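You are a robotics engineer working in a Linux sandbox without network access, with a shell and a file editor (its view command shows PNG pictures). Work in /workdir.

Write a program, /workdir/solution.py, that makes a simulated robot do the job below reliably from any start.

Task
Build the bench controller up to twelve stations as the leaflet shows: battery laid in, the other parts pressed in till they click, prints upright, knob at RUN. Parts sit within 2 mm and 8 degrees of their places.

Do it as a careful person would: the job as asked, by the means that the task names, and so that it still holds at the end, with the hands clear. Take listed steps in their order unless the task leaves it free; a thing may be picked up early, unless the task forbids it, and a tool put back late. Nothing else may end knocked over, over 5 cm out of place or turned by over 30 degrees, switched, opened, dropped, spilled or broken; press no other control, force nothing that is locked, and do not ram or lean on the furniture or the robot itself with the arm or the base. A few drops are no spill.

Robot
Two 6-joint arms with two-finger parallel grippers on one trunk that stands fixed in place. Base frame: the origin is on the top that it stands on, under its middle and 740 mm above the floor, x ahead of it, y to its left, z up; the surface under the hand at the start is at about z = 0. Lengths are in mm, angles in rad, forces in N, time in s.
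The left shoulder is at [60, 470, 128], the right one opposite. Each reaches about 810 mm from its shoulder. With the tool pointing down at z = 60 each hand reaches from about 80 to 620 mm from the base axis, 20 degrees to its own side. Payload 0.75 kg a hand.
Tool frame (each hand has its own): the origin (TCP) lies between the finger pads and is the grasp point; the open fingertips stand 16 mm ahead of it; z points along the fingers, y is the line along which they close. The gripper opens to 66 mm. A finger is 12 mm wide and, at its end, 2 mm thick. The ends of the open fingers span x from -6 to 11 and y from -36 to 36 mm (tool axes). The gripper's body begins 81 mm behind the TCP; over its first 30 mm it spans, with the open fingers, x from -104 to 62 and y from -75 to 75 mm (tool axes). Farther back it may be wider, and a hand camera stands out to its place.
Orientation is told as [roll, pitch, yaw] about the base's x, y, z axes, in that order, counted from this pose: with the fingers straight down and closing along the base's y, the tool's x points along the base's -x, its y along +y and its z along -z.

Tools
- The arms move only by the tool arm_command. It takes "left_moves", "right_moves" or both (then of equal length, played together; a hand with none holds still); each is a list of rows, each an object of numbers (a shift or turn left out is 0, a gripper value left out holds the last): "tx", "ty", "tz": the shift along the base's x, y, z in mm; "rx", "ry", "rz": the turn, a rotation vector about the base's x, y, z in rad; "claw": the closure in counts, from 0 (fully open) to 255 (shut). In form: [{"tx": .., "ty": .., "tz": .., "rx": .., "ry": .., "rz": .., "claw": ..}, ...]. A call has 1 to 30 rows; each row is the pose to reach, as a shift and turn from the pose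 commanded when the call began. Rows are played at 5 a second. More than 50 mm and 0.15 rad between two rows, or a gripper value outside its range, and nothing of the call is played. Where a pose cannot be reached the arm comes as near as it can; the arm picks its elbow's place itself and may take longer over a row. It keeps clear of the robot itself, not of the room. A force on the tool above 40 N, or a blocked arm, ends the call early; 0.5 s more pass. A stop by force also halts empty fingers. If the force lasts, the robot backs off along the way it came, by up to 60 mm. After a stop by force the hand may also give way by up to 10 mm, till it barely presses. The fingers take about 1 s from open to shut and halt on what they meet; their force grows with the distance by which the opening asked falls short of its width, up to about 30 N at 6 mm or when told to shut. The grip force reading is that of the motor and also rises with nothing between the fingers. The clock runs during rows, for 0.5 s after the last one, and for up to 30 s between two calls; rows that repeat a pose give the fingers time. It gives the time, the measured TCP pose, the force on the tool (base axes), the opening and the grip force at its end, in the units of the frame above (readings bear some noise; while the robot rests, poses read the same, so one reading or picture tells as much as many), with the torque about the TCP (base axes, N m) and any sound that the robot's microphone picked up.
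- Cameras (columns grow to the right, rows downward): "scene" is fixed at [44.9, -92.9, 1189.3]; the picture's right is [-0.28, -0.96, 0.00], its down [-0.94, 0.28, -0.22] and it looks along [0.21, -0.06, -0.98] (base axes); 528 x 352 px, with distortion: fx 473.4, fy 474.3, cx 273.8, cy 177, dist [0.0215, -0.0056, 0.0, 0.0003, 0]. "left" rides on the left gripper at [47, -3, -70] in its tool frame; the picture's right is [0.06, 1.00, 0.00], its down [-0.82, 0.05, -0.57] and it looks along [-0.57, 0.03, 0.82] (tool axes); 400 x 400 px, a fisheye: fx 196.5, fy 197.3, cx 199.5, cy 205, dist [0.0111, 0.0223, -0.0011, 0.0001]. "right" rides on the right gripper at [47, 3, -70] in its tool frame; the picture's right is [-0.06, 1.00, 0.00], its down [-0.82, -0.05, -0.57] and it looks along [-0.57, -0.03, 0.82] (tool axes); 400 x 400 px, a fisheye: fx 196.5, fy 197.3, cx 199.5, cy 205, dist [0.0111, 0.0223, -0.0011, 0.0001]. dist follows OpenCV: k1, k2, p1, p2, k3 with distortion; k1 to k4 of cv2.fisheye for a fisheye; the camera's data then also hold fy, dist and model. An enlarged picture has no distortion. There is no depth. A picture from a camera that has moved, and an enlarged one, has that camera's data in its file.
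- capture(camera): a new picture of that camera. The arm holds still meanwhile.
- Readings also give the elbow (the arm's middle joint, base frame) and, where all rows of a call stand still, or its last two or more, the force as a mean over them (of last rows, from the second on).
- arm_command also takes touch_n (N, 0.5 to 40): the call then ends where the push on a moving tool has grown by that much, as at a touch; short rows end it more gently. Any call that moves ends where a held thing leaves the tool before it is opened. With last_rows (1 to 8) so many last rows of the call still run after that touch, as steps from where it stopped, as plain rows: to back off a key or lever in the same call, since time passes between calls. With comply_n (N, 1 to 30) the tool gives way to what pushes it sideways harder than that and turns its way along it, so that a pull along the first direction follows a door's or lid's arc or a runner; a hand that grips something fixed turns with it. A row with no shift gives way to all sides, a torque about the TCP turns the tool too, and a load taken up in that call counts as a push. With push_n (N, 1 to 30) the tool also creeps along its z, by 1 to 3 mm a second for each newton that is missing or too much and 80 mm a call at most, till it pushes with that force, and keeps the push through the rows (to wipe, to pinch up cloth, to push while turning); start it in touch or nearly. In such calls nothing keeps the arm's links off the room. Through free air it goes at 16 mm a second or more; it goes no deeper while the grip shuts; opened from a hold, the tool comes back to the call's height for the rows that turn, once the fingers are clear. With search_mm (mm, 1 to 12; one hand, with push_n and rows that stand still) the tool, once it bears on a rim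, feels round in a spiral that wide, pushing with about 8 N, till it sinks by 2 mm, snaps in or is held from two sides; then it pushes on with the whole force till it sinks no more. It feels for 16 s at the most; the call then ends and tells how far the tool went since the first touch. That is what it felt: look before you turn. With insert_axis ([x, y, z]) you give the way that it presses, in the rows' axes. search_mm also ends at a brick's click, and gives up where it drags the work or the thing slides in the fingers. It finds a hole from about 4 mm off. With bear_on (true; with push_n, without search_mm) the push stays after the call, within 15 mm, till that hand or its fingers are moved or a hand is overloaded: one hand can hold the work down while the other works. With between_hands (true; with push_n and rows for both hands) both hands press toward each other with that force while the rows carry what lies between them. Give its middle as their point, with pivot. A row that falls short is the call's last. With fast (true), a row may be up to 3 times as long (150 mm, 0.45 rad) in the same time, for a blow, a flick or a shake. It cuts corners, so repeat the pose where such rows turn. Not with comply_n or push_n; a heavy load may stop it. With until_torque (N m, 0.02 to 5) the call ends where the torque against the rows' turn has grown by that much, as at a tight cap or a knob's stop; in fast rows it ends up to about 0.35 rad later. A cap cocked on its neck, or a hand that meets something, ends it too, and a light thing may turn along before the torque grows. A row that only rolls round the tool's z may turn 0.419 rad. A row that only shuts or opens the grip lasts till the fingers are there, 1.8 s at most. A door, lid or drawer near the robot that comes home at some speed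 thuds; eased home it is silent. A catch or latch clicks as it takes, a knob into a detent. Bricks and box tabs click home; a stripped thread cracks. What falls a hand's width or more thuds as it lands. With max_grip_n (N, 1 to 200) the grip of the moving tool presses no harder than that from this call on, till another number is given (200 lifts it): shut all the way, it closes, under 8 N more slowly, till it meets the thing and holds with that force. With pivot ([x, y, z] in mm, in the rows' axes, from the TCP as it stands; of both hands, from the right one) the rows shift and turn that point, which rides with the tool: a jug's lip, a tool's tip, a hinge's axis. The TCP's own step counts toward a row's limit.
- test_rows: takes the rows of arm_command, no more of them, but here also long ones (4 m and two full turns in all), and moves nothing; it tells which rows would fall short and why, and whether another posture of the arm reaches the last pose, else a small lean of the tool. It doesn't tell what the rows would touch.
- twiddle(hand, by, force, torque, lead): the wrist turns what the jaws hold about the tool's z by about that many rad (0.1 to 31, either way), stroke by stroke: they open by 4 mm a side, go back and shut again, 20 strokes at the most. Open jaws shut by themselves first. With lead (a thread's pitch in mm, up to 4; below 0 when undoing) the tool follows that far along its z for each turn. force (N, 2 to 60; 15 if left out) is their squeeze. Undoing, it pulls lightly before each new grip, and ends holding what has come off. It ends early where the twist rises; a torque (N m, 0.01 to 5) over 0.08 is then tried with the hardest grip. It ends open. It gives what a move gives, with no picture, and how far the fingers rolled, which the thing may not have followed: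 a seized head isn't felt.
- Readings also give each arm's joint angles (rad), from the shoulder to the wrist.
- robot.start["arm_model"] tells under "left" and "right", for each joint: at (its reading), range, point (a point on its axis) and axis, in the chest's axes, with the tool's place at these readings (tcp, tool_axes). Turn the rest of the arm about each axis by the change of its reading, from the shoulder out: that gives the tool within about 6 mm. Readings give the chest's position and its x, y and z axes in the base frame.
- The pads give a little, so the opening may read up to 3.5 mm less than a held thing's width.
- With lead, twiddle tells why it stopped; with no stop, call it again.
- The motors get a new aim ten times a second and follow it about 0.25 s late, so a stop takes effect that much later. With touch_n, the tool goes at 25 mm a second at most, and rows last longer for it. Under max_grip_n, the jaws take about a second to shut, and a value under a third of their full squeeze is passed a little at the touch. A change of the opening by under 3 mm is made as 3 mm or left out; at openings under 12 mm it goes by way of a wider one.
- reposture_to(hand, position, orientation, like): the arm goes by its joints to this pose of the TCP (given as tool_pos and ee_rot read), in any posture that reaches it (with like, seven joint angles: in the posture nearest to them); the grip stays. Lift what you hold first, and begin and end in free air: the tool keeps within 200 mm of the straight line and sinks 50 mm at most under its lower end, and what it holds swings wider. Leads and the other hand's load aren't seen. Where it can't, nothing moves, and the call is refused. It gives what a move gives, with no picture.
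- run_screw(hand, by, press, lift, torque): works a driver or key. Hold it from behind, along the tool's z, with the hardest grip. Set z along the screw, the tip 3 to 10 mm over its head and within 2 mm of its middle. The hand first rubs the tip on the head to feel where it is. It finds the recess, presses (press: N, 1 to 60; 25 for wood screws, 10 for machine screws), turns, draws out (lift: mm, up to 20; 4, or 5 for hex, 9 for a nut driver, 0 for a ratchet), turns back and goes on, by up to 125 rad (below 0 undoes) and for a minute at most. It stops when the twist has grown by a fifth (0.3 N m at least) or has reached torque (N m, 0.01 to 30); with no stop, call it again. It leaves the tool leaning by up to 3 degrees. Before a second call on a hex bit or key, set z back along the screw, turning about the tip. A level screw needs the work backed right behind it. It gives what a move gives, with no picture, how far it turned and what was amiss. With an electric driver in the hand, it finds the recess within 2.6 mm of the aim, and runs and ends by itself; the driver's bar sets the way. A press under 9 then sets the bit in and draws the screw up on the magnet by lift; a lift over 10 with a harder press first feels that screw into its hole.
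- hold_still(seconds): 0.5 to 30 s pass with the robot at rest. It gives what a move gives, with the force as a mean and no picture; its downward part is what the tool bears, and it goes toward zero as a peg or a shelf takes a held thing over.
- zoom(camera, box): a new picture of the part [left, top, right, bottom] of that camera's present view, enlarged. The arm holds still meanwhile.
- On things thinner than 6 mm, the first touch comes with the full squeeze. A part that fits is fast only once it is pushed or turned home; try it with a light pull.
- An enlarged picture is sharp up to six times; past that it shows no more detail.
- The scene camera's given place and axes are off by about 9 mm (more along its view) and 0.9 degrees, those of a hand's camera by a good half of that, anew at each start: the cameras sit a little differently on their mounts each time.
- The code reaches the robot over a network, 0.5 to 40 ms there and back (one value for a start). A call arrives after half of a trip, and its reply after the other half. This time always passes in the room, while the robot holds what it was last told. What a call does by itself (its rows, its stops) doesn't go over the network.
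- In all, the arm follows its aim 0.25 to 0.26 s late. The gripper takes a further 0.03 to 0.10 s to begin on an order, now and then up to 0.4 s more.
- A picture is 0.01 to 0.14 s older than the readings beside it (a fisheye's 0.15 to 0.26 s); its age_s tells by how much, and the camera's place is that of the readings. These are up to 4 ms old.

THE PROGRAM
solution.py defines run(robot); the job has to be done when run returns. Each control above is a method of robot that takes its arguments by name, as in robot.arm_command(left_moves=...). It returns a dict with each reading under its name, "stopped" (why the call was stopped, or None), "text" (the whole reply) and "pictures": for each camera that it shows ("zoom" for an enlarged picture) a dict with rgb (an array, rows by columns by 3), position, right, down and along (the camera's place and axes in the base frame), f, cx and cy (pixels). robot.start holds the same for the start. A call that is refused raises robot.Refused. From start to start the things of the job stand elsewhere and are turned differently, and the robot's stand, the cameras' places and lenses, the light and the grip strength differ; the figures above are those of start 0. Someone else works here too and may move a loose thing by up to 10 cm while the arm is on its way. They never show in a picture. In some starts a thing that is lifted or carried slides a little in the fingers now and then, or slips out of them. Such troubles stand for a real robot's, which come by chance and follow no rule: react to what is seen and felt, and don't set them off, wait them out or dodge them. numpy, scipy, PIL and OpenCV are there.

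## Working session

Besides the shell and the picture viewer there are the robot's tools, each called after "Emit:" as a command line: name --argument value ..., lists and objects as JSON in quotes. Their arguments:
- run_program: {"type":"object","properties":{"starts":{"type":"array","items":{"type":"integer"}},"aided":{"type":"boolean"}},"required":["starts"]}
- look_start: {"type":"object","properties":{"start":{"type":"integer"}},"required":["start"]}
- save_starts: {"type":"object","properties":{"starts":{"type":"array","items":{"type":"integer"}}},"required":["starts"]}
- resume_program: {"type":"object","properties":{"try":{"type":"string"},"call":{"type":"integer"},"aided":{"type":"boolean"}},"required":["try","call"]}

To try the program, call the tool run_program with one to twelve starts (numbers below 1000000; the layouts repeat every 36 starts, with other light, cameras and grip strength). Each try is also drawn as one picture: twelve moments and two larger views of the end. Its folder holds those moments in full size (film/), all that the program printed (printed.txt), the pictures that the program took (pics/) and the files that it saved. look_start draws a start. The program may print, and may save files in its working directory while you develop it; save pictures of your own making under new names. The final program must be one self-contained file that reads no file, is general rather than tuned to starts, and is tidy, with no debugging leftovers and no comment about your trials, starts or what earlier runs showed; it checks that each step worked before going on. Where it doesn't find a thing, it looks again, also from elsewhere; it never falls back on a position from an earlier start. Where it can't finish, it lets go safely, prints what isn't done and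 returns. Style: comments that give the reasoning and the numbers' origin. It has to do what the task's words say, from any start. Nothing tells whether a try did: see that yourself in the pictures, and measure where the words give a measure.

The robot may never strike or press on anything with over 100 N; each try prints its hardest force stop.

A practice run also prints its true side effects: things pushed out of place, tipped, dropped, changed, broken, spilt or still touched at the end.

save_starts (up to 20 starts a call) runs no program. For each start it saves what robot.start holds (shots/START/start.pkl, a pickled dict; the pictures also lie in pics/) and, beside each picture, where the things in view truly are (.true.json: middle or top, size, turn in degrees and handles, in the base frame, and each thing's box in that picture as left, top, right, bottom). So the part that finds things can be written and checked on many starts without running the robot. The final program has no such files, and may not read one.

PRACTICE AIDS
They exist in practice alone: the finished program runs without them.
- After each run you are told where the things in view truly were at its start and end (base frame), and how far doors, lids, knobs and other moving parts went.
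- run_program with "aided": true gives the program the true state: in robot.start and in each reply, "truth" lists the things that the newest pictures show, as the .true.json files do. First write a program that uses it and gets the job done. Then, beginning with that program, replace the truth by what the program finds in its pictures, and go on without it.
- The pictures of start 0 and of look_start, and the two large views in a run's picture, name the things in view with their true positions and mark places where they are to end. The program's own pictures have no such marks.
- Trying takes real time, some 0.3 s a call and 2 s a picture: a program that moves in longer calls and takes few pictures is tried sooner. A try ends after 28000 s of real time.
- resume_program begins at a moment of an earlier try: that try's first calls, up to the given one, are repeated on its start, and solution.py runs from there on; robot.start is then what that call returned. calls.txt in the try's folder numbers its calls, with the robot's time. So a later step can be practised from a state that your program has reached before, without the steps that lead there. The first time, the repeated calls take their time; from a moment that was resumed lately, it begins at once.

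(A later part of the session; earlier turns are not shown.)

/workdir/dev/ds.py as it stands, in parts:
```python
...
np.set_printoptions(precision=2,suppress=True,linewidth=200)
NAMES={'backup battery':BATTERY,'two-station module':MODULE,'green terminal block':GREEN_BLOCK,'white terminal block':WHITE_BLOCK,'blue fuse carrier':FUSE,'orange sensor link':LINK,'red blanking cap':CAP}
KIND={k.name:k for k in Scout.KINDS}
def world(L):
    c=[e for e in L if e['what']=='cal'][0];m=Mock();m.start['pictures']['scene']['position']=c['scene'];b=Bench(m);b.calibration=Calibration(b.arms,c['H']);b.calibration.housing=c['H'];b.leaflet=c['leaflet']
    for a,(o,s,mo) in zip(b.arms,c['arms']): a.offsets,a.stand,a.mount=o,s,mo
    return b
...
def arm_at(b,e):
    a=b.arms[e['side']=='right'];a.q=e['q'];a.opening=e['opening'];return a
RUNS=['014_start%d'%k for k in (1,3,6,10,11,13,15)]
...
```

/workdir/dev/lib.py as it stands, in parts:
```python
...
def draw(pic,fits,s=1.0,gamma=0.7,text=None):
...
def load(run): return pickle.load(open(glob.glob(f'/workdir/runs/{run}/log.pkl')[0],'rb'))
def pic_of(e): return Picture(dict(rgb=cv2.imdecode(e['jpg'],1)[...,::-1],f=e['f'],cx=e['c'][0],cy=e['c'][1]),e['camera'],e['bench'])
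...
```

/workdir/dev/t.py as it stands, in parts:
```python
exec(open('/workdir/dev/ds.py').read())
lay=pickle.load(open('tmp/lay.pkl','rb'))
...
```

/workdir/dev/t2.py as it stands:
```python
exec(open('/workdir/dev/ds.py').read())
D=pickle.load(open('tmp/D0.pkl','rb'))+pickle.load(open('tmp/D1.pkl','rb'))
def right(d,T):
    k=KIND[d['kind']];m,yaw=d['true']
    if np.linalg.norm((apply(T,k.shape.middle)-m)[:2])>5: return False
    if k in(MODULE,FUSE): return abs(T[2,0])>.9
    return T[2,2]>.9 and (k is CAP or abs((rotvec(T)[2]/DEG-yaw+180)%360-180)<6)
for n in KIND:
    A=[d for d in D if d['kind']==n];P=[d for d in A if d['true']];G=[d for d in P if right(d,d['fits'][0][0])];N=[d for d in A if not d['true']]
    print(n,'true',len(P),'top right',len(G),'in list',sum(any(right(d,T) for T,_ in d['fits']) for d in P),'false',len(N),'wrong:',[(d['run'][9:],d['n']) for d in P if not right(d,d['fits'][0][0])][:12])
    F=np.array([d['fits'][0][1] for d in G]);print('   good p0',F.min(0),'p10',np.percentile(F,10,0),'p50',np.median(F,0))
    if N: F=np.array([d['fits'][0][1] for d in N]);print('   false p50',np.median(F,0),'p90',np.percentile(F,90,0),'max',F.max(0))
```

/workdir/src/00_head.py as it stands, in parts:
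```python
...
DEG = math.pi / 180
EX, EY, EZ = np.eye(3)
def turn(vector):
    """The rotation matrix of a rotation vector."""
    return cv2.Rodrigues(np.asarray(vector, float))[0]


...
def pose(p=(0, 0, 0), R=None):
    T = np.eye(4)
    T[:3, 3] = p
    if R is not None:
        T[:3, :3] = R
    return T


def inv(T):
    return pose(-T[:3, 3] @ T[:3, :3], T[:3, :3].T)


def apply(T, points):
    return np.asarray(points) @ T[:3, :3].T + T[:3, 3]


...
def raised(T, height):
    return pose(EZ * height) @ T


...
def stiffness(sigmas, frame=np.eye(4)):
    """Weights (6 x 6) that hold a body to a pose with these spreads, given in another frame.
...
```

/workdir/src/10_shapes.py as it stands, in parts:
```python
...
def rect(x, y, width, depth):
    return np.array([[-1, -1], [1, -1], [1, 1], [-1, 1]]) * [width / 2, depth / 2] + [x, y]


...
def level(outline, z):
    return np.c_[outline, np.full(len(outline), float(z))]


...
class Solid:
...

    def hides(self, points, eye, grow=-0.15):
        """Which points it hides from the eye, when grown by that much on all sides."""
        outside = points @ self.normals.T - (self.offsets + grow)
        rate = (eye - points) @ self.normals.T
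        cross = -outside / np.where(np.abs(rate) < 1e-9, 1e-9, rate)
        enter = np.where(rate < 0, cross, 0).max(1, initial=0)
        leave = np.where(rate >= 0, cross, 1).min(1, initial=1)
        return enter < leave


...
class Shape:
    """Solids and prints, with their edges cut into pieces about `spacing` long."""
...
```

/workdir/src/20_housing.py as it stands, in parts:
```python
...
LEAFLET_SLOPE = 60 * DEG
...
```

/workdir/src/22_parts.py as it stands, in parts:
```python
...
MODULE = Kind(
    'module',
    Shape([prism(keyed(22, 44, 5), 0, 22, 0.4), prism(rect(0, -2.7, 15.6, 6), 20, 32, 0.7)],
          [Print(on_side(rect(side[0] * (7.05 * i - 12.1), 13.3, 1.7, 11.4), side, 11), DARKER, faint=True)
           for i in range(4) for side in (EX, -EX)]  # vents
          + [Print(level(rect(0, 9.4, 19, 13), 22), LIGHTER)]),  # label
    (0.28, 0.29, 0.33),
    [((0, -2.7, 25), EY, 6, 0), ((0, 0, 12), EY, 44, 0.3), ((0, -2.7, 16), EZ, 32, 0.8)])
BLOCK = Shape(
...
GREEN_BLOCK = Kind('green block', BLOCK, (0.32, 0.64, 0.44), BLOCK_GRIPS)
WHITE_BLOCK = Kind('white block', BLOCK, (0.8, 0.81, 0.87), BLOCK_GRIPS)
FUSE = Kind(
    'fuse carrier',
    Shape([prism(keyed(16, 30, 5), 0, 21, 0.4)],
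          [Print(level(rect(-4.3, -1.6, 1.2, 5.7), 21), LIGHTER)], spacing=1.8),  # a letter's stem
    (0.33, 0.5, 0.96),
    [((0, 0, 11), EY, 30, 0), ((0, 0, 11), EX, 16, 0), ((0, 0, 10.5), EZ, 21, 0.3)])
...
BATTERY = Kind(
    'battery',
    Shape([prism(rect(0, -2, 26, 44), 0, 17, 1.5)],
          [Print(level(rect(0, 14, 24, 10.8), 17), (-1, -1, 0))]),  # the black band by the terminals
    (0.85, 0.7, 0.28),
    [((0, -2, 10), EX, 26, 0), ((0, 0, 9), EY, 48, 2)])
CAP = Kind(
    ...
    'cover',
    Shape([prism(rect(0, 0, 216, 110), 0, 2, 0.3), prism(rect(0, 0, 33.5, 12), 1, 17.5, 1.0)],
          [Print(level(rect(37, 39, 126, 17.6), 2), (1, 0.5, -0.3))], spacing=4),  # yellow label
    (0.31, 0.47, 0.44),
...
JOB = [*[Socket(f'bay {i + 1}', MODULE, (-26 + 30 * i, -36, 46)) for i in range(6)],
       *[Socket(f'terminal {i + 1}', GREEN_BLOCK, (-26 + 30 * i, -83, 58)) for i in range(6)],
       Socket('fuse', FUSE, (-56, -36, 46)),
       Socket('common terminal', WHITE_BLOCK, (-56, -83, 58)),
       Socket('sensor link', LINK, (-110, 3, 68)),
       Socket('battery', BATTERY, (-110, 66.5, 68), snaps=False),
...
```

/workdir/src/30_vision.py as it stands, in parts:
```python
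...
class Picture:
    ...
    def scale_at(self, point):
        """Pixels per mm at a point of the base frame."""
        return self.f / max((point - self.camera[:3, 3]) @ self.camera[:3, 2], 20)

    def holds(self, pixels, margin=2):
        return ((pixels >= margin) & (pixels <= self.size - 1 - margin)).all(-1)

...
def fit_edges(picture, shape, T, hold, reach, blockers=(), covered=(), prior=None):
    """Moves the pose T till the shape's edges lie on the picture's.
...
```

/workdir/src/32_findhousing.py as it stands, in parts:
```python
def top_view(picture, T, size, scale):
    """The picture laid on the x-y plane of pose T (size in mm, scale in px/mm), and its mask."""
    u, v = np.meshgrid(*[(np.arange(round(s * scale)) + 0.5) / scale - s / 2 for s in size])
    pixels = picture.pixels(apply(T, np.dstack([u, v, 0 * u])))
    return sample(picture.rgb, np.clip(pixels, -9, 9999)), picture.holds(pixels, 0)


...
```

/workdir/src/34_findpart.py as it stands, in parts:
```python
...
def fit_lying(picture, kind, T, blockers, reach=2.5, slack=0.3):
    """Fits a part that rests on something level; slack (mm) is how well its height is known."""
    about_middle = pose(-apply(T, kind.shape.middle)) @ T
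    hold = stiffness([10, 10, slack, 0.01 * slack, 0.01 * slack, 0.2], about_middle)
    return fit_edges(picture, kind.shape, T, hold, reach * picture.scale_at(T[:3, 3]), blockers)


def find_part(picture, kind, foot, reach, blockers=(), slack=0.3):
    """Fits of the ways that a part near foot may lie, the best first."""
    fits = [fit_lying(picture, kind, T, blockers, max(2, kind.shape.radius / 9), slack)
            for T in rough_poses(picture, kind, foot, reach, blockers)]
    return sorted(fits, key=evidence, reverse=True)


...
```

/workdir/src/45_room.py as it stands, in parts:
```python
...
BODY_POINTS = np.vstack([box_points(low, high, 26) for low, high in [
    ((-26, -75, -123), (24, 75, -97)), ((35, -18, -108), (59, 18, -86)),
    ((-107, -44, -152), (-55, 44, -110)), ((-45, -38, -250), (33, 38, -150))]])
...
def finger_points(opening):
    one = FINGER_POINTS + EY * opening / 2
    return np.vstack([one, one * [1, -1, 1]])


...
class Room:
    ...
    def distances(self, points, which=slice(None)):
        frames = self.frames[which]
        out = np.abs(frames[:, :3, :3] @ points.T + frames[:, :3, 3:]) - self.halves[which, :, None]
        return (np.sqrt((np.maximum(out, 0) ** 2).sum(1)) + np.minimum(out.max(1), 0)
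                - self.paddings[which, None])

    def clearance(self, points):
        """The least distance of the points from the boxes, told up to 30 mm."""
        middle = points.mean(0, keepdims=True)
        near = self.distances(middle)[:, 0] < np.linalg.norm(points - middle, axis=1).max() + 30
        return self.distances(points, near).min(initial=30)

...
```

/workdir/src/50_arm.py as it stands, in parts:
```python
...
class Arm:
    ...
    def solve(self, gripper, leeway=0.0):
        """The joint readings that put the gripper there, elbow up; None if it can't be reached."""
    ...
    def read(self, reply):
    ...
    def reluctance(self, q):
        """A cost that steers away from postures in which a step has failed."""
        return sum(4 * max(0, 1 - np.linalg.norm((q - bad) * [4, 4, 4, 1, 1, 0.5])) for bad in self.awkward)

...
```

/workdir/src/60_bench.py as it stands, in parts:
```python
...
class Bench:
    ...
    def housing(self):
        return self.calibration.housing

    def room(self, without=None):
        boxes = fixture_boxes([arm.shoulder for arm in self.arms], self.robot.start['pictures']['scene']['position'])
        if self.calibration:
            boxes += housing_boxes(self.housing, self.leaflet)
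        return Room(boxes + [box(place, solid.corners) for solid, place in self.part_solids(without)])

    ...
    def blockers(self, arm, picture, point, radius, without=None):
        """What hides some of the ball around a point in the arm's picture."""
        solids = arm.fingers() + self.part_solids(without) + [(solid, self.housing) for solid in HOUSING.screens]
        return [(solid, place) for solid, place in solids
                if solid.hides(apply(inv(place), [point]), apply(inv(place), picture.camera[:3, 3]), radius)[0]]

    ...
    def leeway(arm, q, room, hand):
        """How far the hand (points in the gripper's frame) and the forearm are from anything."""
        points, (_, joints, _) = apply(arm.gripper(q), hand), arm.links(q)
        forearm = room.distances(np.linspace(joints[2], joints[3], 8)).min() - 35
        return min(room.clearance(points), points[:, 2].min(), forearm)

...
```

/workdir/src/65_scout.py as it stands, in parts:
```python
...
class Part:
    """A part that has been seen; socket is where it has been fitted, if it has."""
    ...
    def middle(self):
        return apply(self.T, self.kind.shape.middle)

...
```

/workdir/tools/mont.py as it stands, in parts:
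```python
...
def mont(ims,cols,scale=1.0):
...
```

```bash
cd /workdir && cat > src/70_plan.py <<'EOF'
# ---------------------------------------------------------------------------------------------
# Planning. A part that lies on its side, or beyond the reach of the arm that can fit it, is put
# down on a free spot and gripped anew. The cheapest chain of such carries is searched for.
# ---------------------------------------------------------------------------------------------

class Grasp:
    """A way to hold a part: the gripper's pose in the part's frame, and the width that it spans."""

    def __init__(self, T, width, cost=0.0):
        self.T, self.width, self.cost = T, width, cost


def grasps(kind):
    """Each grip from all round, in sevenths of a quarter turn.

    A part is stood up by leaning the hand 4/7 toward its camera, then 3/7 toward its bulky side.
    """
    for point, axis, width, cost in kind.grips:
        up = EZ - axis * axis[2]
        for closing, k in itertools.product((axis, -axis), range(28)):
            z = turn(axis * k * math.pi / 14) @ (-EZ if up.any() else EX)
            # A leaning fingertip dips by its corner, so it is set that much higher.
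            T = pose(point + up * 2.5 * math.hypot(*z[:2]), np.c_[np.cross(closing, z), closing, z])
            fingers = apply(T, finger_points(width + 2))
            if not any(solid.contains(fingers).any() for solid in kind.shape.solids):
                yield Grasp(T, width, cost)


class Carry:
    """One arm takes a part with the fingers so far open, and lets it go at the target pose."""

    def __init__(self, part, arm, grasp, opening, target, fits, cost):
        self.part, self.arm, self.grasp, self.opening = part, arm, grasp, opening
        self.target, self.fits, self.cost = target, fits, cost


class Planner:
    """Plans for one part, with all else standing as it does now."""

    REGRIP_COST = 3.0

    def __init__(self, bench, part):
        self.bench, self.part, self.room = bench, part, bench.room(part)
        self.holds = list(itertools.product(bench.arms, grasps(part.kind)))

    def rate(self, arm, grasp, T, fitting=False):
        """The cost of holding the part so at pose T (infinite if it can't be), and the opening to use."""
        G = T @ grasp.T
        tilt, skew = math.acos(min(-G[2, 2], 1)), abs(G[2, 1])
        askew = np.abs(T[2, :3]).max() < 0.99  # it has fallen against something
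        if tilt > (40 if fitting else 53) * DEG or skew > (0.7 if askew else 0.15):
            return math.inf, None
        q = arm.solve(G)
        if q is None or arm.solve(raised(G, 25)) is None:
            return math.inf, None
        body = self.bench.leeway(arm, q, self.room, BODY_POINTS)
        if body < 7:
            return math.inf, None
        # A nearly stretched elbow or a nearly straight wrist makes the arm clumsy.
        cost = (grasp.cost + arm.reluctance(q) + (7 if fitting else 1) * tilt ** 2 + 0.1 * max(22 - body, 0)
                + (10 if fitting else 4) * max(0.8 - q[2], 0) + 6 * max(0.55 - q[4], 0))
        options = [(math.inf, None)]
        for spare in (8, 5) if fitting else (18, 12, 8):
            # Below 12 mm the fingers would go by way of a wider opening.
            opening = max(grasp.width + spare, 15)
            fingers = apply(G, finger_points(opening))
            free = min(self.room.clearance(fingers), fingers[:, 2].min())
            if free > 1:
                options.append((cost + 0.6 * max(4 - free, 0) + 8 / spare, opening))
        return min(options)

    def costs(self, poses, fitting=False):
        return np.reshape([self.rate(arm, grasp, T, fitting)[0] for T in poses for arm, grasp in self.holds],
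                          (-1, len(self.holds)))

    def free_spots(self):
        """A few roomy places on the bench: within both arms' reach, and handy for each one."""
        cells = level(np.array(list(itertools.product(range(70, 520, 15), range(-690, 691, 15)))), 12)
        free = self.room.distances(cells).min(0) - self.part.kind.shape.radius
        usable = (free > 15) & (np.abs(apply(inv(self.bench.housing), cells)[:, 0]) < 560)
        cells, free = cells[usable] * [1, 1, 0], np.minimum(free[usable], 70)
        left, right = (np.linalg.norm(cells - arm.shoulder * [1, 1, 0], axis=1) for arm in self.bench.arms)
        spots = []
        for drawback, count, apart in ((np.maximum(left, right) * 0.5, 5, 50), (np.abs(left - 370) * 0.3, 2, 150),
                                       (np.abs(right - 370) * 0.3, 2, 150)):
            merit = free - drawback - 0.02 * np.linalg.norm(cells - self.part.middle, axis=1)
            for _ in range(min(count, len(cells))):
                spots.append(cells[merit.argmax()])
                merit[np.linalg.norm(cells - spots[-1], axis=1) < apart] = -math.inf
        return spots

    def stages(self, rests):
        return [pose(spot, turn(EZ * yaw * DEG)) @ rest
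                for spot in self.free_spots() for rest in rests for yaw in range(0, 360, 30)]

    def plan(self, socket):
        """The first carry on the cheapest way into the socket; None if there is no way."""
        kind, seat = self.part.kind, self.bench.housing @ socket.place
        seats = [seat @ pose(R=turn(EZ * yaw * DEG)) for yaw in range(0, 360 if kind.is_round else 1, 30)]
        take, fit = self.costs([self.part.T])[0], self.costs(seats, fitting=True)
        targets, put = seats, np.zeros((0, len(self.holds)))
        # More stopovers are weighed only while the best way so far is a poor one. A round part
        # would roll off if it were laid on its side.
        for rests, good_enough in (([], 5), (kind.rests[:1], 25), ([] if kind.is_round else kind.rests[1:], 0)):
            stages = self.stages(rests)
            targets, put, onward = targets + stages, np.vstack([put, self.costs(stages)]), fit
            for _ in range(3):
                from_stage = (put + onward.min(0)).min(1, keepdims=True)
                onward = np.vstack([fit, put + self.REGRIP_COST + from_stage])
            total = take + onward
            if total.min() < good_enough:
                break
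        if math.isinf(total.min()):
            return None
        target, hold = np.unravel_index(total.argmin(), total.shape)
        arm, grasp = self.holds[hold]
        return Carry(self.part, arm, grasp, self.rate(arm, grasp, self.part.T)[1], targets[target],
                     target < len(seats), total.min())


EOF
python - <<'EOF'
import re
p='/workdir/src/10_shapes.py';s=open(p).read()
s=s.replace('''    def hides(self, points, eye, grow=-0.15):''','''    def contains(self, points):
        return (points @ self.normals.T < self.offsets).all(1)

    def hides(self, points, eye, grow=-0.15):''')
open(p,'w').write(s)
EOF
cat > dev/t3.py <<'EOF'
exec(open('/workdir/dev/ds.py').read())
for r in RUNS[int(sys.argv[1])::2]:
    L=load(r);b=world(L)
    for n,T,lead in [e for e in L if e['what']=='parts'][0]['parts']:
        p=Part(KIND[n],T)
        if not any(np.linalg.norm(p.middle-o.middle)<max(25,o.kind.shape.radius*(p.kind is WHITE_BLOCK)) for o in b.parts): b.parts.append(p)
    out=[];t=time.time()
    for s in JOB:
        c=[p for p in b.parts if p.kind is s.kind and not p.socket]
        if not c: out.append(s.name+':none');continue
        c.sort(key=lambda p:np.linalg.norm(p.middle-(130,0,0)))
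        o=s.name+':'
        for p in c:
            for k in range(5):
                m=Planner(b,p).plan(s)
                if not m: o+='FAIL%s'%p.middle.round();break
                tl=lambda T:round(math.acos(-(T@m.grasp.T)[2,2]*.99999)/DEG)
                o+=(' %.0f'%m.cost if k==0 else '')+' %s%d/%d>%d'%(m.arm.side[0],m.grasp.width,tl(p.T),tl(m.target));p.put(m.target)
                if m.fits: p.socket=s;break
            if p.socket:break
        out.append(o)
    print(r,b.housing[:2,3].round(),'%.0fs'%(time.time()-t),' | '.join(out).replace('terminal ','t'))
EOF
(python dev/t3.py 0 > tmp/o0 2>&1 &  python dev/t3.py 1 > tmp/o1 2>&1; wait); cat tmp/o0 tmp/o1
```

```text
014_start1 [356.  54.] 47s bay 1: 11 l6/26>26 l6/39>51 l6/0>0 | bay 2: 7 l44/39>51 l6/0>0 | bay 3: 7 l6/52>39 l6/0>0 | bay 4: 8 l44/38>51 l6/0>0 | bay 5: 8 l6/39>51 l6/13>13 | bay 6: 7 l6/39>51 l6/13>13 | t1: 1 l16/0>0 | t2: 2 l16/13>13 | t3: 1 r16/0>0 | t4: 1 r16/0>0 | t5: 1 r16/1>0 | t6:FAIL[522. -49.   9.] | fuse: 11 l30/0>0 l30/39>51 l30/13>13 | common terminal: 5 r16/13>13 | sensor link:none | battery: 1 l26/0>0 | cap 1: 1 l24/0>0 | cap 2: 1 l24/0>0 | knob: 2 r10/13>13 | cover: 1 r12/0>0
014_start6 [352.  53.] 50s bay 1: 11 l44/0>0 l6/39>51 l6/0>0 | bay 2: 9 r44/51>39 r6/13>13 | bay 3: 10 l44/1>0 r6/51>39 | bay 4: 7 l6/52>39 l6/0>0 | bay 5: 7 l6/39>51 r6/0>0 | bay 6: 7 l6/52>39 r6/0>0 | t1: 1 l16/0>0 | t2: 1 r16/0>0 | t3: 1 r16/0>0 | t4: 3 r16/13>13 | t5: 1 r16/0>0 | t6: 2 r16/0>0 | fuse: 11 l30/26>26 l30/39>51 l30/13>13 | common terminal:none | sensor link: 1 l16/0>0 | battery:none | cap 1: 1 l24/0>0 | cap 2: 1 l24/0>0 | knob: 3 r10/0>0 | cover: 1 r12/0>0
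014_start11 [ 357. -149.] 27s bay 1: 7 l6/38>51 r6/0>0 | bay 2: 11 l44/0>0 l6/39>51 r6/0>0 | bay 3: 7 l6/52>39 r6/0>0 | bay 4: 7 l6/38>51 r6/0>0 | bay 5: 7 l6/38>51 r6/0>0 | bay 6:none | t1: 1 r16/0>0 | t2: 1 r16/0>0 | t3: 2 r16/0>0 | t4: 1 r16/0>0 | t5: 1 r16/0>0 | t6: 5 r16/26>26 | fuse: 7 r30/38>51 r30/13>13 | common terminal: 2 r16/0>0 | sensor link: 2 l16/13>13 | battery: 3 r26/0>0 | cap 1: 2 l24/13>13 | cap 2: 3 l24/13>13 | knob: 1 r10/0>0 | cover: 1 r12/0>0
014_start15 [350. -48.] 65s bay 1: 11 l44/0>0 l6/39>51 l6/0>0 | bay 2: 7 l6/51>39 r6/0>0 | bay 3: 7 l6/38>51 r6/13>13 | bay 4: 12 l44/13>13 r6/51>39 | bay 5: 12 l44/1>0 r6/51>39 | bay 6: 11 l44/0>0 l6/51>39 r6/0>0 | t1: 3 l20/13>13 | t2: 1 r16/0>0 | t3: 1 r16/0>0 | t4: 1 r16/0>0 | t5: 2 r16/13>13 | t6: 2 r16/0>0 | fuse: 8 l30/38>51 r30/13>13 | common terminal: 2 r16/1>0 | sensor link: 1 l16/0>0 | battery:FAIL[525.  26.  10.] | cap 1: 1 l24/0>0 | cap 2: 1 l24/0>0 | knob: 1 r10/0>0 | cover: 1 r12/0>0
014_start3 [302. 100.] 64s bay 1: 11 l44/0>0 l6/39>51 l6/0>0 | bay 2: 11 l44/26>26 l6/39>51 l6/0>0 | bay 3: 11 l44/0>0 l6/39>51 l6/0>0 | bay 4: 11 l44/0>0 l6/39>51 l6/0>0 | bay 5: 9 l44/52>39 l6/0>0 | bay 6: 7 l6/39>51 l6/0>0 | t1: 3 r16/13>13 | t2: 3 r16/13>13 | t3: 1 r16/0>0 | t4: 1 r16/0>0 | t5: 1 r16/0>0 | t6: 2 r16/0>0 | fuse: 11 l30/13>13 l30/39>51 l30/13>13 | common terminal: 2 l16/13>13 | sensor link: 1 l16/0>0 | battery: 1 l26/0>0 | cap 1: 1 l24/0>0 | cap 2: 1 l24/0>0 | knob: 2 r10/13>13 | cover: 2 r12/13>13
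014_start10 [360. -45.] 54s bay 1: 11 l44/0>0 l6/39>51 l6/0>0 | bay 2: 7 l6/52>39 l6/13>13 | bay 3: 8 l6/52>39 r6/0>0 | bay 4:FAIL[514.   8.  11.] 9 l6/39>51 r6/0>0 | bay 5:FAIL[514.   8.  11.] 8 l6/39>51 r6/0>0 | bay 6:FAIL[514.   8.  11.] | t1: 1 r16/0>0 | t2: 1 r16/0>0 | t3: 2 r16/0>0 | t4: 1 r16/1>0 | t5: 1 r16/0>0 | t6:none | fuse: 8 l30/38>51 l30/0>0 | common terminal: 2 r16/0>0 | sensor link: 3 l22/13>13 | battery: 1 l26/1>0 | cap 1: 2 l24/13>13 | cap 2: 1 l24/0>0 | knob: 1 r10/0>0 | cover: 1 r12/0>0
014_start13 [356.  48.] 66s bay 1: 11 l44/0>0 l6/39>51 l6/0>0 | bay 2: 7 l6/39>51 l6/0>0 | bay 3: 8 l6/51>39 l6/0>0 | bay 4: 11 l44/13>13 r6/51>39 | bay 5: 7 l6/38>51 r6/0>0 | bay 6: 12 l44/26>26 l6/39>51 r6/0>0 | t1: 2 l20/0>0 | t2: 1 r16/0>0 | t3: 1 r16/0>0 | t4: 1 r16/0>0 | t5:FAIL[512. -85.   9.] 2 r16/0>0 | t6:FAIL[512. -85.   9.] | fuse: 7 l30/38>51 l30/13>13 | common terminal:none | sensor link: 10 l22/51>51 l16/0>0 | battery: 1 l26/1>0 | cap 1: 1 l24/0>0 | cap 2:none | knob: 2 r10/13>13 | cover: 1 r12/0>0
```

```bash
cd /workdir && cat > dev/t.py <<'EOF'
exec(open('/workdir/dev/ds.py').read())
for r,xy in (('014_start1',(522,-49)),('014_start15',(525,26)),('014_start10',(514,8)),('014_start13',(512,-85))):
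    L=load(r);b=world(L)
    P=[Part(KIND[n],T) for n,T,lead in [e for e in L if e['what']=='parts'][0]['parts']]
    p=min(P,key=lambda p:np.linalg.norm(p.middle[:2]-xy));b.parts=[p];pl=Planner(b,p)
    print(r,p.kind.name,'uv',apply(inv(b.housing),p.middle),'leaf',b.leaflet[:2,3],b.leaflet[1,0]/DEG)
    rows=[]
    for arm,g in pl.holds:
      for sk in (0,-5,5,-10,10,-15,15):
        G=p.T@g.T@pose(R=turn(EX*sk*DEG));tilt=math.acos(-G[2,2]*.99999)/DEG
        if abs((p.T@g.T)[2,1])>.1 or tilt>53: continue
        q=arm.solve(G)
        if q is None: continue
        d=pl.room.distances(apply(G,BODY_POINTS));i,j=np.unravel_index(d.argmin(),d.shape)
        f=pl.room.clearance(apply(G,finger_points(max(g.width+8,15))))
        rows.append((abs(sk),-min(d.min(),f*5),'%s w%d t%d sk%d up%d body %.0f box%d pt%s fing %.1f lee %.0f'%(arm.side[0],g.width,tilt,sk,arm.solve(raised(G,25)) is not None,d.min(),i,BODY_POINTS[j].round(),f,b.leeway(arm,q,pl.room,BODY_POINTS))))
    for sk in (0,5,10,15):
        for x in sorted(x for x in rows if x[0]==sk)[:3 if not sk else 1]: print('   ',x[2])
EOF
python dev/t.py
```

```text
014_start1 green block uv [103.86 164.91   8.87] leaf [-24. 226.] 6.237612457796489
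    r w20 t12 sk0 up1 body 12 box14 pt[ 35.  18. -86.] fing -0.6 lee 12
    r w20 t12 sk0 up1 body 16 box14 pt[-26. -25. -97.] fing -0.6 lee 16
    r w20 t25 sk0 up1 body 3 box14 pt[ 24.  25. -97.] fing -2.9 lee 3
    r w20 t13 sk-5 up0 body 19 box14 pt[ 24.  50. -97.] fing 2.7 lee 19
    r w20 t15 sk10 up0 body 21 box14 pt[-26. -50. -97.] fing 8.0 lee 21
    r w16 t19 sk15 up0 body 24 box14 pt[-26.  50. -97.] fing 13.4 lee 24
014_start15 battery uv [-72.69 175.01   9.59] leaf [ 92. 229.] 0.0
    r w26 t25 sk0 up1 body -14 box19 pt[ 59.  18. -86.] fing -2.8 lee -14
    l w48 t25 sk0 up1 body -5 box20 pt[ 59. -18. -86.] fing -6.9 lee -5
    l w48 t38 sk0 up1 body -5 box20 pt[ -55.   44. -110.] fing -14.2 lee -5
    r w26 t26 sk-5 up1 body -10 box19 pt[ 59.  18. -86.] fing -0.0 lee -10
    l w48 t27 sk-10 up1 body 4 box15 pt[ -55.   22. -110.] fing -0.8 lee 4
    l w26 t19 sk-15 up0 body 6 box15 pt[-26. -75. -97.] fing 12.4 lee 6
014_start10 module uv [-51.6  154.63  10.84] leaf [ 12. 214.] 2.49920680098002
    l w32 t25 sk0 up1 body -5 box20 pt[ 59. -18. -86.] fing -14.2 lee -5
    l w32 t38 sk0 up1 body -20 box20 pt[ 59. -18. -86.] fing -15.0 lee -20
    l w32 t38 sk0 up1 body -9 box20 pt[ -81.   44. -110.] fing -16.5 lee -9
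    l w32 t26 sk-5 up1 body -1 box15 pt[ -81.   22. -110.] fing -8.8 lee -1
    l w32 t27 sk-10 up1 body 0 box14 pt[ -55.    0. -110.] fing -6.1 lee 0
    r w32 t41 sk15 up1 body -8 box19 pt[ -1.  75. -97.] fing -1.0 lee -8
014_start13 green block uv [133.48 155.43   8.86] leaf [ 40. 211.] -6.237612457796489
    r w20 t0 sk0 up0 body 13 box16 pt[ 35.  18. -86.] fing -0.9 lee 13
    r w16 t0 sk0 up0 body -3 box32 pt[-107.   44. -110.] fing -1.8 lee -3
    r w16 t0 sk0 up0 body 23 box14 pt[-26.  25. -97.] fing -1.8 lee 23
    r w16 t13 sk5 up1 body 15 box32 pt[ 59. -18. -86.] fing 12.9 lee 15
    r w16 t15 sk10 up1 body 18 box32 pt[ 59. -18. -86.] fing 12.7 lee 18
    r w16 t19 sk15 up1 body 22 box32 pt[ 59. -18. -86.] fing 10.4 lee 22
```

```bash
cd /workdir && cat > dev/t.py <<'EOF'
exec(open('/workdir/dev/ds.py').read())
lay=pickle.load(open('tmp/lay.pkl','rb'))
for k,(H,T,s) in sorted(lay.items()):
    o=[]
    for t in T:
        if t['name'] not in NAMES: continue
        c=np.array(t['centre']);u,v,_=apply(inv(H),c);d=min(math.hypot(c[0]-60,c[1]-y) for y in (470,-470))
        w=math.hypot(max(abs(u)-147,0),max(abs(v)-113,0))
        if d>575 or w<42: o.append('%s(%d,%d) r%d uv(%d,%d) d%d w%d'%(t['name'].split()[-1],c[0],c[1],math.hypot(*c[:2]),u,v,d,w))
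    print(k,H[:2,3].round(),'; '.join(o))
EOF
python dev/t.py
```

```text
0 [ 347. -152.] module(570,199) r603 uv(-350,222) d577 w231; module(519,34) r520 uv(-185,171) d633 w70
1 [454. 459.] battery(487,339) r593 uv(119,32) d446 w0; module(328,436) r545 uv(22,-126) d270 w13; module(402,325) r516 uv(133,-52) d371 w0; module(405,577) r704 uv(-118,-49) d361 w0; block(520,-55) r522 uv(513,65) d619 w366; carrier(301,336) r451 uv(122,-153) d275 w40
2 [308.  87.] block(447,55) r450 uv(32,139) d567 w26
3 [316.  84.] 
4 [ 373. -158.] battery(521,34) r522 uv(-192,148) d634 w57; module(538,-66) r542 uv(-92,165) d625 w52; block(515,-232) r564 uv(73,142) d513 w29
5 [362.  48.] block(540,-130) r555 uv(177,178) d588 w72; block(542,-75) r547 uv(122,180) d623 w67
6 [633. 240.] module(568,399) r694 uv(-159,-64) d512 w12
7 [361. 159.] block(539,-50) r541 uv(208,178) d637 w89
8 [354. -50.] battery(533,28) r533 uv(-77,179) d647 w66; block(206,-42) r210 uv(-7,-147) d452 w34
9 [367.  59.] block(536,-144) r555 uv(203,169) d576 w79; block(599,-218) r637 uv(277,232) d595 w176
10 [  92. -427.] block(203,-435) r480 uv(8,111) d147 w0; link(533,88) r540 uv(-514,441) d607 w493
11 [112. 442.] 
12 [350.  37.] module(646,406) r762 uv(-368,295) d589 w287; module(544,-28) r544 uv(65,193) d655 w80; block(495,-136) r513 uv(173,144) d548 w41; block(453,-142) r474 uv(179,102) d511 w32
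13 [102. 430.] module(128,352) r374 uv(77,26) d136 w0; module(237,287) r372 uv(142,135) d254 w22; module(645,400) r758 uv(29,543) d589 w430; block(511,-85) r518 uv(514,409) d592 w472; carrier(209,360) r416 uv(69,107) d185 w0
14 [357. 111.] block(558,35) r559 uv(76,200) d661 w87
15 [ 567. -503.] battery(532,24) r532 uv(-527,-35) d649 w380; module(541,117) r553 uv(-620,-26) d596 w473
16 [ 96. 508.] module(171,369) r406 uv(139,74) d150 w0; module(492,55) r495 uv(453,395) d599 w416
17 [337.  66.] block(534,-73) r538 uv(138,196) d618 w83
```

```bash
cd /workdir && cat > dev/t.py <<'EOF'
exec(open('/workdir/dev/ds.py').read())
b=world(load('014_start10'))
for a in b.arms: a.offsets=np.zeros(6);a.stand=np.eye(4)
cases=[(MODULE,519,34,347,-152),(GREEN_BLOCK,447,55,308,87),(BATTERY,521,34,373,-158),(MODULE,538,-66,373,-158),(GREEN_BLOCK,542,-75,362,48),(BATTERY,533,28,354,-50),(MODULE,544,-28,350,37),(GREEN_BLOCK,558,35,357,111),(MODULE,514,8,360,-45),(GREEN_BLOCK,510,0,365,0),(FUSE,520,0,365,0)]
for kind,x,y,hx,hy in cases[int(sys.argv[1])::2]:
    b.calibration.housing=pose((hx,hy,0),turn(-EZ*math.pi/2));b.leaflet=pose((0,max(220,x-hx+45),0),turn(EX*LEAFLET_SLOPE));b.parts=[];room=b.room()
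    grips=kind.grips+([((0,s,11),EZ,22,0) for s in (-14,12)] if kind is MODULE else [((0,s,10),EX,26,0) for s in (-14,10)] if kind is BATTERY else [])
    o=[]
    for yaw in range(0,360 if kind is MODULE else 180,30 if kind is MODULE else 15):
        T=pose((x,y,0),turn(EZ*yaw*DEG))@kind.rests[1 if kind in(MODULE,FUSE) else 0];best=None
        for sk,tw in sorted(itertools.product((0,6,-6,12,-12,18,-18,24,-24),(0,12,-12,24,-24)),key=lambda a:math.hypot(*a)):
            for (pt,ax,w,_),s,t,arm in itertools.product(grips,(1,-1),range(-36,37,4),b.arms):
                c=T[:3,:3]@ax*s
                if abs(c[2])>.1: continue
                c=turn(EZ*tw*DEG)@c;G=pose(apply(T,pt)+EZ*2,np.c_[np.cross(c,-EZ),c,-EZ]@turn(EX*sk*DEG)@turn(EY*t*DEG))
                if arm.solve(G) is None: continue
                if room.clearance(apply(G,BODY_POINTS))>4 and room.clearance(apply(G,finger_points(max(15,w+8+abs(tw)*.2))))>1: best='%d/%d:%d'%(abs(sk),abs(tw),w);break
            if best: break
        o.append(best or '--')
    print(kind.name[:7],x,y,'w',x-hx-113,' '.join(o))
EOF
(python dev/t.py 0 > tmp/o0 2>&1 &  python dev/t.py 1 > tmp/o1 2>&1; wait); cat tmp/o0 tmp/o1
```

```text
module 519 34 w 59 0/0:6 0/0:32 0/0:32 0/0:6 0/0:6 0/0:6 0/0:6 0/0:32 0/0:32 0/0:6 0/0:6 0/0:6
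battery 521 34 w 35 0/0:26 0/0:26 0/0:26 0/0:26 0/0:26 0/0:26 0/0:26 0/0:48 0/0:48 0/0:48 0/0:48 0/0:26
green b 542 -75 w 67 0/0:16 0/0:16 6/0:20 0/0:16 0/0:16 0/0:16 0/0:16 0/0:16 6/0:16 0/0:20 0/0:20 0/0:20
module 544 -28 w 81 0/0:32 0/0:6 0/0:6 0/0:6 0/0:6 0/0:32 0/0:32 0/0:6 0/0:6 0/0:6 0/0:32 0/0:32
module 514 8 w 41 0/0:22 12/12:22 12/0:6 0/0:6 12/0:6 0/12:22 12/0:32 18/12:6 0/12:6 0/0:6 18/0:22 12/0:22
fuse ca 520 0 w 42 0/0:21 18/0:21 24/12:21 24/24:21 18/24:21 18/12:21 0/12:30 18/12:21 18/24:21 24/24:30 24/12:21 18/0:21
green b 447 55 w 26 0/0:16 0/0:16 0/0:16 0/0:16 6/0:16 6/0:20 0/0:20 0/0:20 0/0:20 0/0:20 6/0:20 6/0:16
module 538 -66 w 52 0/0:6 0/0:6 0/0:6 0/0:6 6/0:6 6/0:6 0/0:6 6/0:32 0/0:6 0/0:6 6/0:6 0/0:22
battery 533 28 w 66 0/0:26 0/0:26 0/0:26 6/0:26 6/0:26 0/0:26 0/0:48 6/0:48 12/0:48 12/0:48 6/0:26 0/0:48
green b 558 35 w 88 0/0:20 0/0:20 0/0:20 0/0:20 0/0:20 6/0:20 0/0:16 0/0:16 0/0:16 0/0:16 0/0:16 6/0:16
green b 510 0 w 32 24/0:16 24/0:16 24/12:16 -- 24/12:20 24/0:20 24/0:20 24/0:20 24/12:20 -- 24/12:16 24/0:16
```

```bash
cd /workdir && python dev/t2.py | grep -E "^(battery|cover|white|sensor|green)" | cut -c1-220; cat > dev/t.py <<'EOF'
exec(open('/workdir/dev/t2.py').read().split('for n in KIND')[0])
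ims=[];Ls={}
for n,c in (('battery',5),('cover',7)):
  W=[d for d in D if d['kind']==n and d['true'] and not right(d,d['fits'][0][0])]
  for d in W[::max(1,len(W)//c)][:c]:
    L=Ls.setdefault(d['run'],None) or load(d['run']);Ls[d['run']]=L
    e=[e for e in L if e['n']==d['n'] and 'jpg' in e][0];p=pic_of(e)
    f=fit_lying(p,KIND[n],d['fits'][0][0],[]);ims.append(draw(p,f,300/max(p.size),text='%s %d %s'%(d['run'][9:],d['n'],[round(x[1][3]) for x in d['fits'][:3]])))
cv2.imwrite('tmp/m.png',mont(ims,4))
EOF
python dev/t.py
```

```text
cover true 64 top right 47 in list 64 false 17 wrong: [('1', 531), ('1', 534), ('1', 550), ('11', 541), ('3', 474), ('3', 480), ('3', 483), ('3', 489), ('13', 91), ('13', 103), ('13', 232), ('13', 381)]
battery true 19 top right 14 in list 19 false 64 wrong: [('11', 494), ('15', 171), ('3', 375), ('10', 403), ('13', 435)]
sensor link true 23 top right 21 in list 21 false 11 wrong: [('1', 464), ('10', 155)]
green block true 125 top right 121 in list 125 false 7 wrong: [('11', 175), ('15', 473), ('15', 508), ('10', 553)]
white block true 19 top right 16 in list 17 false 191 wrong: [('11', 80), ('10', 503), ('13', 350)]
```

View /workdir/tmp/m.png

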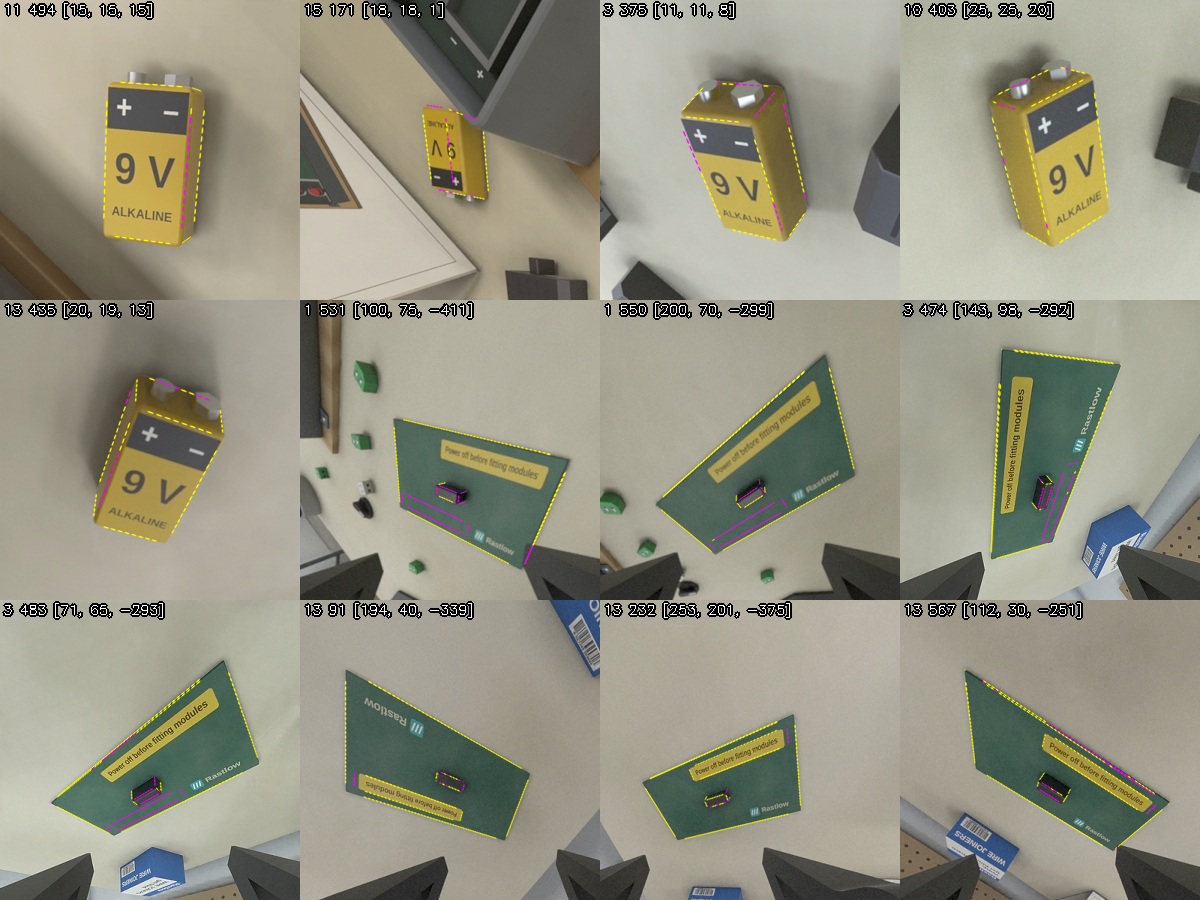

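```bash
cd /workdir && cat > dev/t.py <<'EOF'
exec(open('/workdir/dev/t2.py').read().split('for n in KIND')[0])
Ls={r:load(r) for r in RUNS}
out=[]
for n,z,size,sc in (('cover',2,(240,130),4),('battery',17,(40,65),8)):
    k=KIND[n];acc=[];bare=Shape(k.shape.solids[:1],spacing=3)
    for d in [d for d in D if d['kind']==n and d['true']]:
        e=[e for e in Ls[d['run']] if e['n']==d['n'] and 'jpg' in e][0];p=pic_of(e)
        if e['what']!='check': continue
        T=[T for T,_ in d['fits'] if T[2,2]>.9]
        if not T: continue
        f=fit_edges(p,bare,T[0],stiffness([10,10,.5,.003,.003,.2]),2.5*p.scale_at(T[0][:3,3]))
        if f.found[f.edges.outline].mean()<.7: continue
        v,m=top_view(p,f.T@pose((0,-2*(n=='battery'),z)),size,sc);v=v/p.bench*180;h=v.shape[0]
        y=(v[...,0]-v[...,2])[:,v.shape[1]//2-40:v.shape[1]//2+40].mean(1)
        if (y[h//2:].sum()>y[:h//2].sum())!=(n=='cover'): v=v[::-1,::-1]
        acc.append(v)
    v=np.median(acc,0);print(n,len(acc));y=v[...,0]-v[...,2]
    def cr(pr,L): 
        t=(pr.max()+pr.min())/2;i=np.flatnonzero((pr[:-1]>t)!=(pr[1:]>t));return ((i+.5+(t-pr[i])/(pr[i+1]-pr[i]))/sc-L/2)
    if n=='cover': print('x',cr(y[int((65+45)*sc)],240),'y',cr(y[:,int((120-22)*sc)],130),cr(y[:,int((120+97)*sc)],130))
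    else: print('x',cr(y[int((32.5+11.5)*sc)],40),'y',cr(y[:,int(20*sc)],65)-2)
    out.append(np.clip(v[::-1,:,::-1],0,255).astype(np.uint8))
cv2.imwrite('tmp/m.png',np.hstack(out))
EOF
python dev/t.py
```

```text
cover 38
x [-25.34  96.13] y [29.41 46.67] [-53.99  29.26  46.24  54.49]
battery 5
x [-16.24 -11.78  12.1   12.51] y [-24.54 -15.94 -15.81   8.3   19.23  19.69]
```

View /workdir/tmp/m.png

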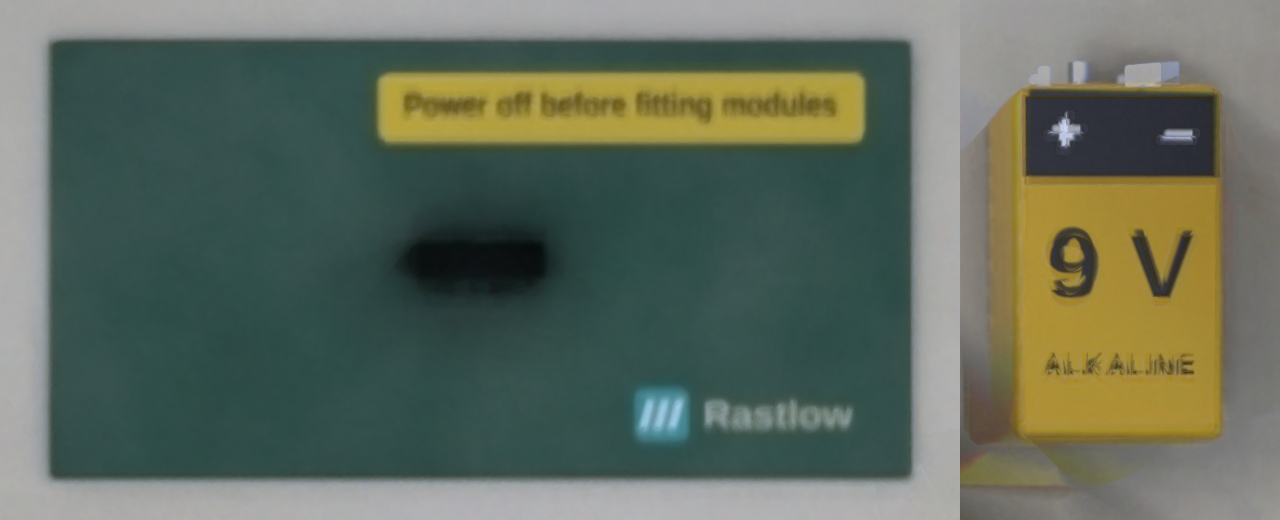

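```bash
cd /workdir && python - <<'EOF'
p='src/22_parts.py';s=open(p).read()
s=s.replace("rect(37, 39, 126, 17.6)","rect(35.4, 37.9, 121.5, 17.2)").replace("rect(0, 0, 216, 110), 0, 2, 0.3","rect(0, 0, 215.4, 109.4), 0, 2, 0.3").replace("rect(0, 14, 24, 10.8)","rect(0, 13.6, 23.8, 10.3)")
s=s.replace("""    [((0, -2.7, 25), EY, 6, 0), ((0, 0, 12), EY, 44, 0.3), ((0, -2.7, 16), EZ, 32, 0.8)])""","""    [((0, -2.7, 25), EY, 6, 0), ((0, 0, 11), EY, 44, 0.1), ((0, -2.7, 16), EZ, 32, 1.2),
     ((0, -14.5, 11), EZ, 22, 1), ((0, 10, 11), EZ, 22, 0.8)])""")
s=s.replace("[((0, -2, 10), EX, 26, 0), ((0, 0, 9), EY, 48, 2)])","[((0, -2, 10), EX, 26, 0), ((0, -13, 10), EX, 26, 2), ((0, 9, 10), EX, 26, 2), ((0, 0, 9), EY, 48, 3)])")
open(p,'w').write(s)
EOF
cat > dev/t4.py <<'EOF'
exec(open('/workdir/dev/t2.py').read().split('for n in KIND')[0])
out=[]
for r in RUNS[int(sys.argv[1])::2]:
    L=load(r);b=world(L);E={e['n']:e for e in L if 'jpg' in e}
    for d in D:
        if d['run']!=r or not d['true']: continue
        e=E[d['n']];p=pic_of(e);k=KIND[d['kind']];a=arm_at(b,e);m=d['true'][0]
        fs=find_part(p,k,m*[1,1,0],8+.25*k.shape.radius,b.blockers(a,p,m,k.shape.radius+10));rows=[]
        for f in fs:
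            if not f.count: continue
            g=f.edges;l=np.linalg.norm(g.half,axis=1)*2/p.scale_at(f.T[:3,3]);bold=k.shape.bold[g.index];cl=[g.outline,bold&~g.outline,~bold&~g.outline]
            rows.append((right(d,f.T),[l[c]@f.found[c] for c in cl]+[l[c].sum() for c in cl],f.T))
        out.append((d['kind'],r,d['n'],e['what'],rows))
pickle.dump(out,open('tmp/E%s.pkl'%sys.argv[1],'wb'))
EOF
export OMP_NUM_THREADS=1; time (python dev/t4.py 0 &  python dev/t4.py 1; wait)
cat > dev/t.py <<'EOF'
import pickle,numpy as np,itertools,collections
from scipy.optimize import minimize
E=[e for k in '01' for e in pickle.load(open('tmp/E%s.pkl'%k,'rb')) if e[0]!='cover']
E=[(e[0],e[3],np.array([r[0] for r in e[4]]),np.array([r[1] for r in e[4]]),e[1][9:],e[2]) for e in E if e[4]]
print('not in list',[(e[0],e[4],e[5]) for e in E if not e[2].any()]);E=[e for e in E if e[2].any() and not e[2].all()]
def marg(w): return np.array([(F@w)[ok].max()-(F@w)[~ok].max() for _,_,ok,F,*_ in E])
def rep(w):
    m=marg(np.array(w));print(np.round(w,2),'wrong',(m<0).sum())
    for k in sorted({e[0] for e in E}): x=m[[e[0]==k for e in E]];print('   ',k,len(x),np.sort(x)[:4].round(),np.percentile(x,[25,50]).round())
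rep([1,1,1,-.6,-.6,-.3])
r=minimize(lambda v:np.logaddexp(0,-marg(np.r_[1,v])/5).sum()+.3*((v[:2]-1)**2).sum(),[1,1,-.6,-.6,-.3],method='Nelder-Mead');rep(np.r_[1,r.x])
EOF
python dev/t.py
```

```text
not in list [('sensor link', '1', 464), ('white block', '11', 80), ('module', '11', 459), ('sensor link', '10', 155), ('white block', '13', 350)]
[ 1.   1.   1.  -0.6 -0.6 -0.3] wrong 21
    battery 19 [-40. -27. -27. -26.] [-13.  -6.]
    cap 39 [-29.  17.  27.  35.] [49. 64.]
    fuse carrier 21 [32. 35. 39. 39.] [43. 46.]
    green block 125 [-6. -6. -0. -0.] [11. 17.]
    knob 21 [12. 13. 15. 16.] [17. 19.]
    module 125 [-18.  -1.  16.  29.] [60. 72.]
    sensor link 21 [11. 18. 19. 20.] [21. 23.]
    white block 17 [-2.  0.  9. 11.] [12. 18.]
[ 1.    2.17  1.39  0.33 -0.33 -0.08] wrong 1
    battery 19 [21. 23. 33. 38.] [42. 51.]
    cap 39 [ 2. 32. 61. 64.] [ 84. 105.]
    fuse carrier 21 [28. 28. 41. 46.] [51. 56.]
    green block 125 [ 7.  9. 11. 13.] [35. 47.]
    knob 21 [22. 28. 30. 36.] [38. 42.]
    module 125 [-3.  4. 10. 23.] [ 69. 101.]
    sensor link 21 [49. 50. 55. 61.] [64. 70.]
    white block 17 [11. 14. 37. 38.] [41. 47.]
real	0m42.634s
user	1m14.832s
sys	0m0.454s
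```

```bash
cd /workdir && sed -i '/^rep(\[1,1,1/,$d' dev/t.py && cat >> dev/t.py <<'EOF'
rep([1,2,1,-.35,-.5,-.15])
EOF
python dev/t.py; cat > dev/t5.py <<'EOF'
exec(open('/workdir/dev/ds.py').read())
E=[e for k in '01' for e in pickle.load(open('tmp/E%s.pkl'%k,'rb'))]
w=np.array([1,2,1,-.35,-.5,-.15]);ims=[];Ls={r:load(r) for r in RUNS}
for n,r,c,what,rows in E:
    rows=sorted(rows,key=lambda x:-w@x[1])
    if rows and n!='cover' and not rows[0][0]:
        e=[e for e in Ls[r] if e['n']==c and 'jpg' in e][0];p=pic_of(e)
        for x in [rows[0]]+[x for x in rows if x[0]][:1]: ims.append(draw(p,fit_lying(p,KIND[n],x[2],[]),220/max(p.size),text='%s %d %d %d'%(r[9:],c,x[0],w@x[1])))
cv2.imwrite('tmp/m.png',mont(ims[:24],6))
EOF
python dev/t5.py
```

```text
not in list [('sensor link', '1', 464), ('white block', '11', 80), ('module', '11', 459), ('sensor link', '10', 155), ('white block', '13', 350)]
[ 1.    2.    1.   -0.35 -0.5  -0.15] wrong 3
    battery 19 [ 4. 10. 19. 22.] [27. 40.]
    cap 39 [-17.  21.  38.  44.] [62. 74.]
    fuse carrier 21 [34. 36. 39. 42.] [43. 50.]
    green block 125 [ 8. 11. 11. 12.] [31. 40.]
    knob 21 [26. 27. 32. 33.] [35. 40.]
    module 125 [-7. -1. 38. 40.] [66. 81.]
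    sensor link 21 [42. 47. 49. 50.] [52. 56.]
    white block 17 [12. 16. 28. 35.] [36. 41.]
```

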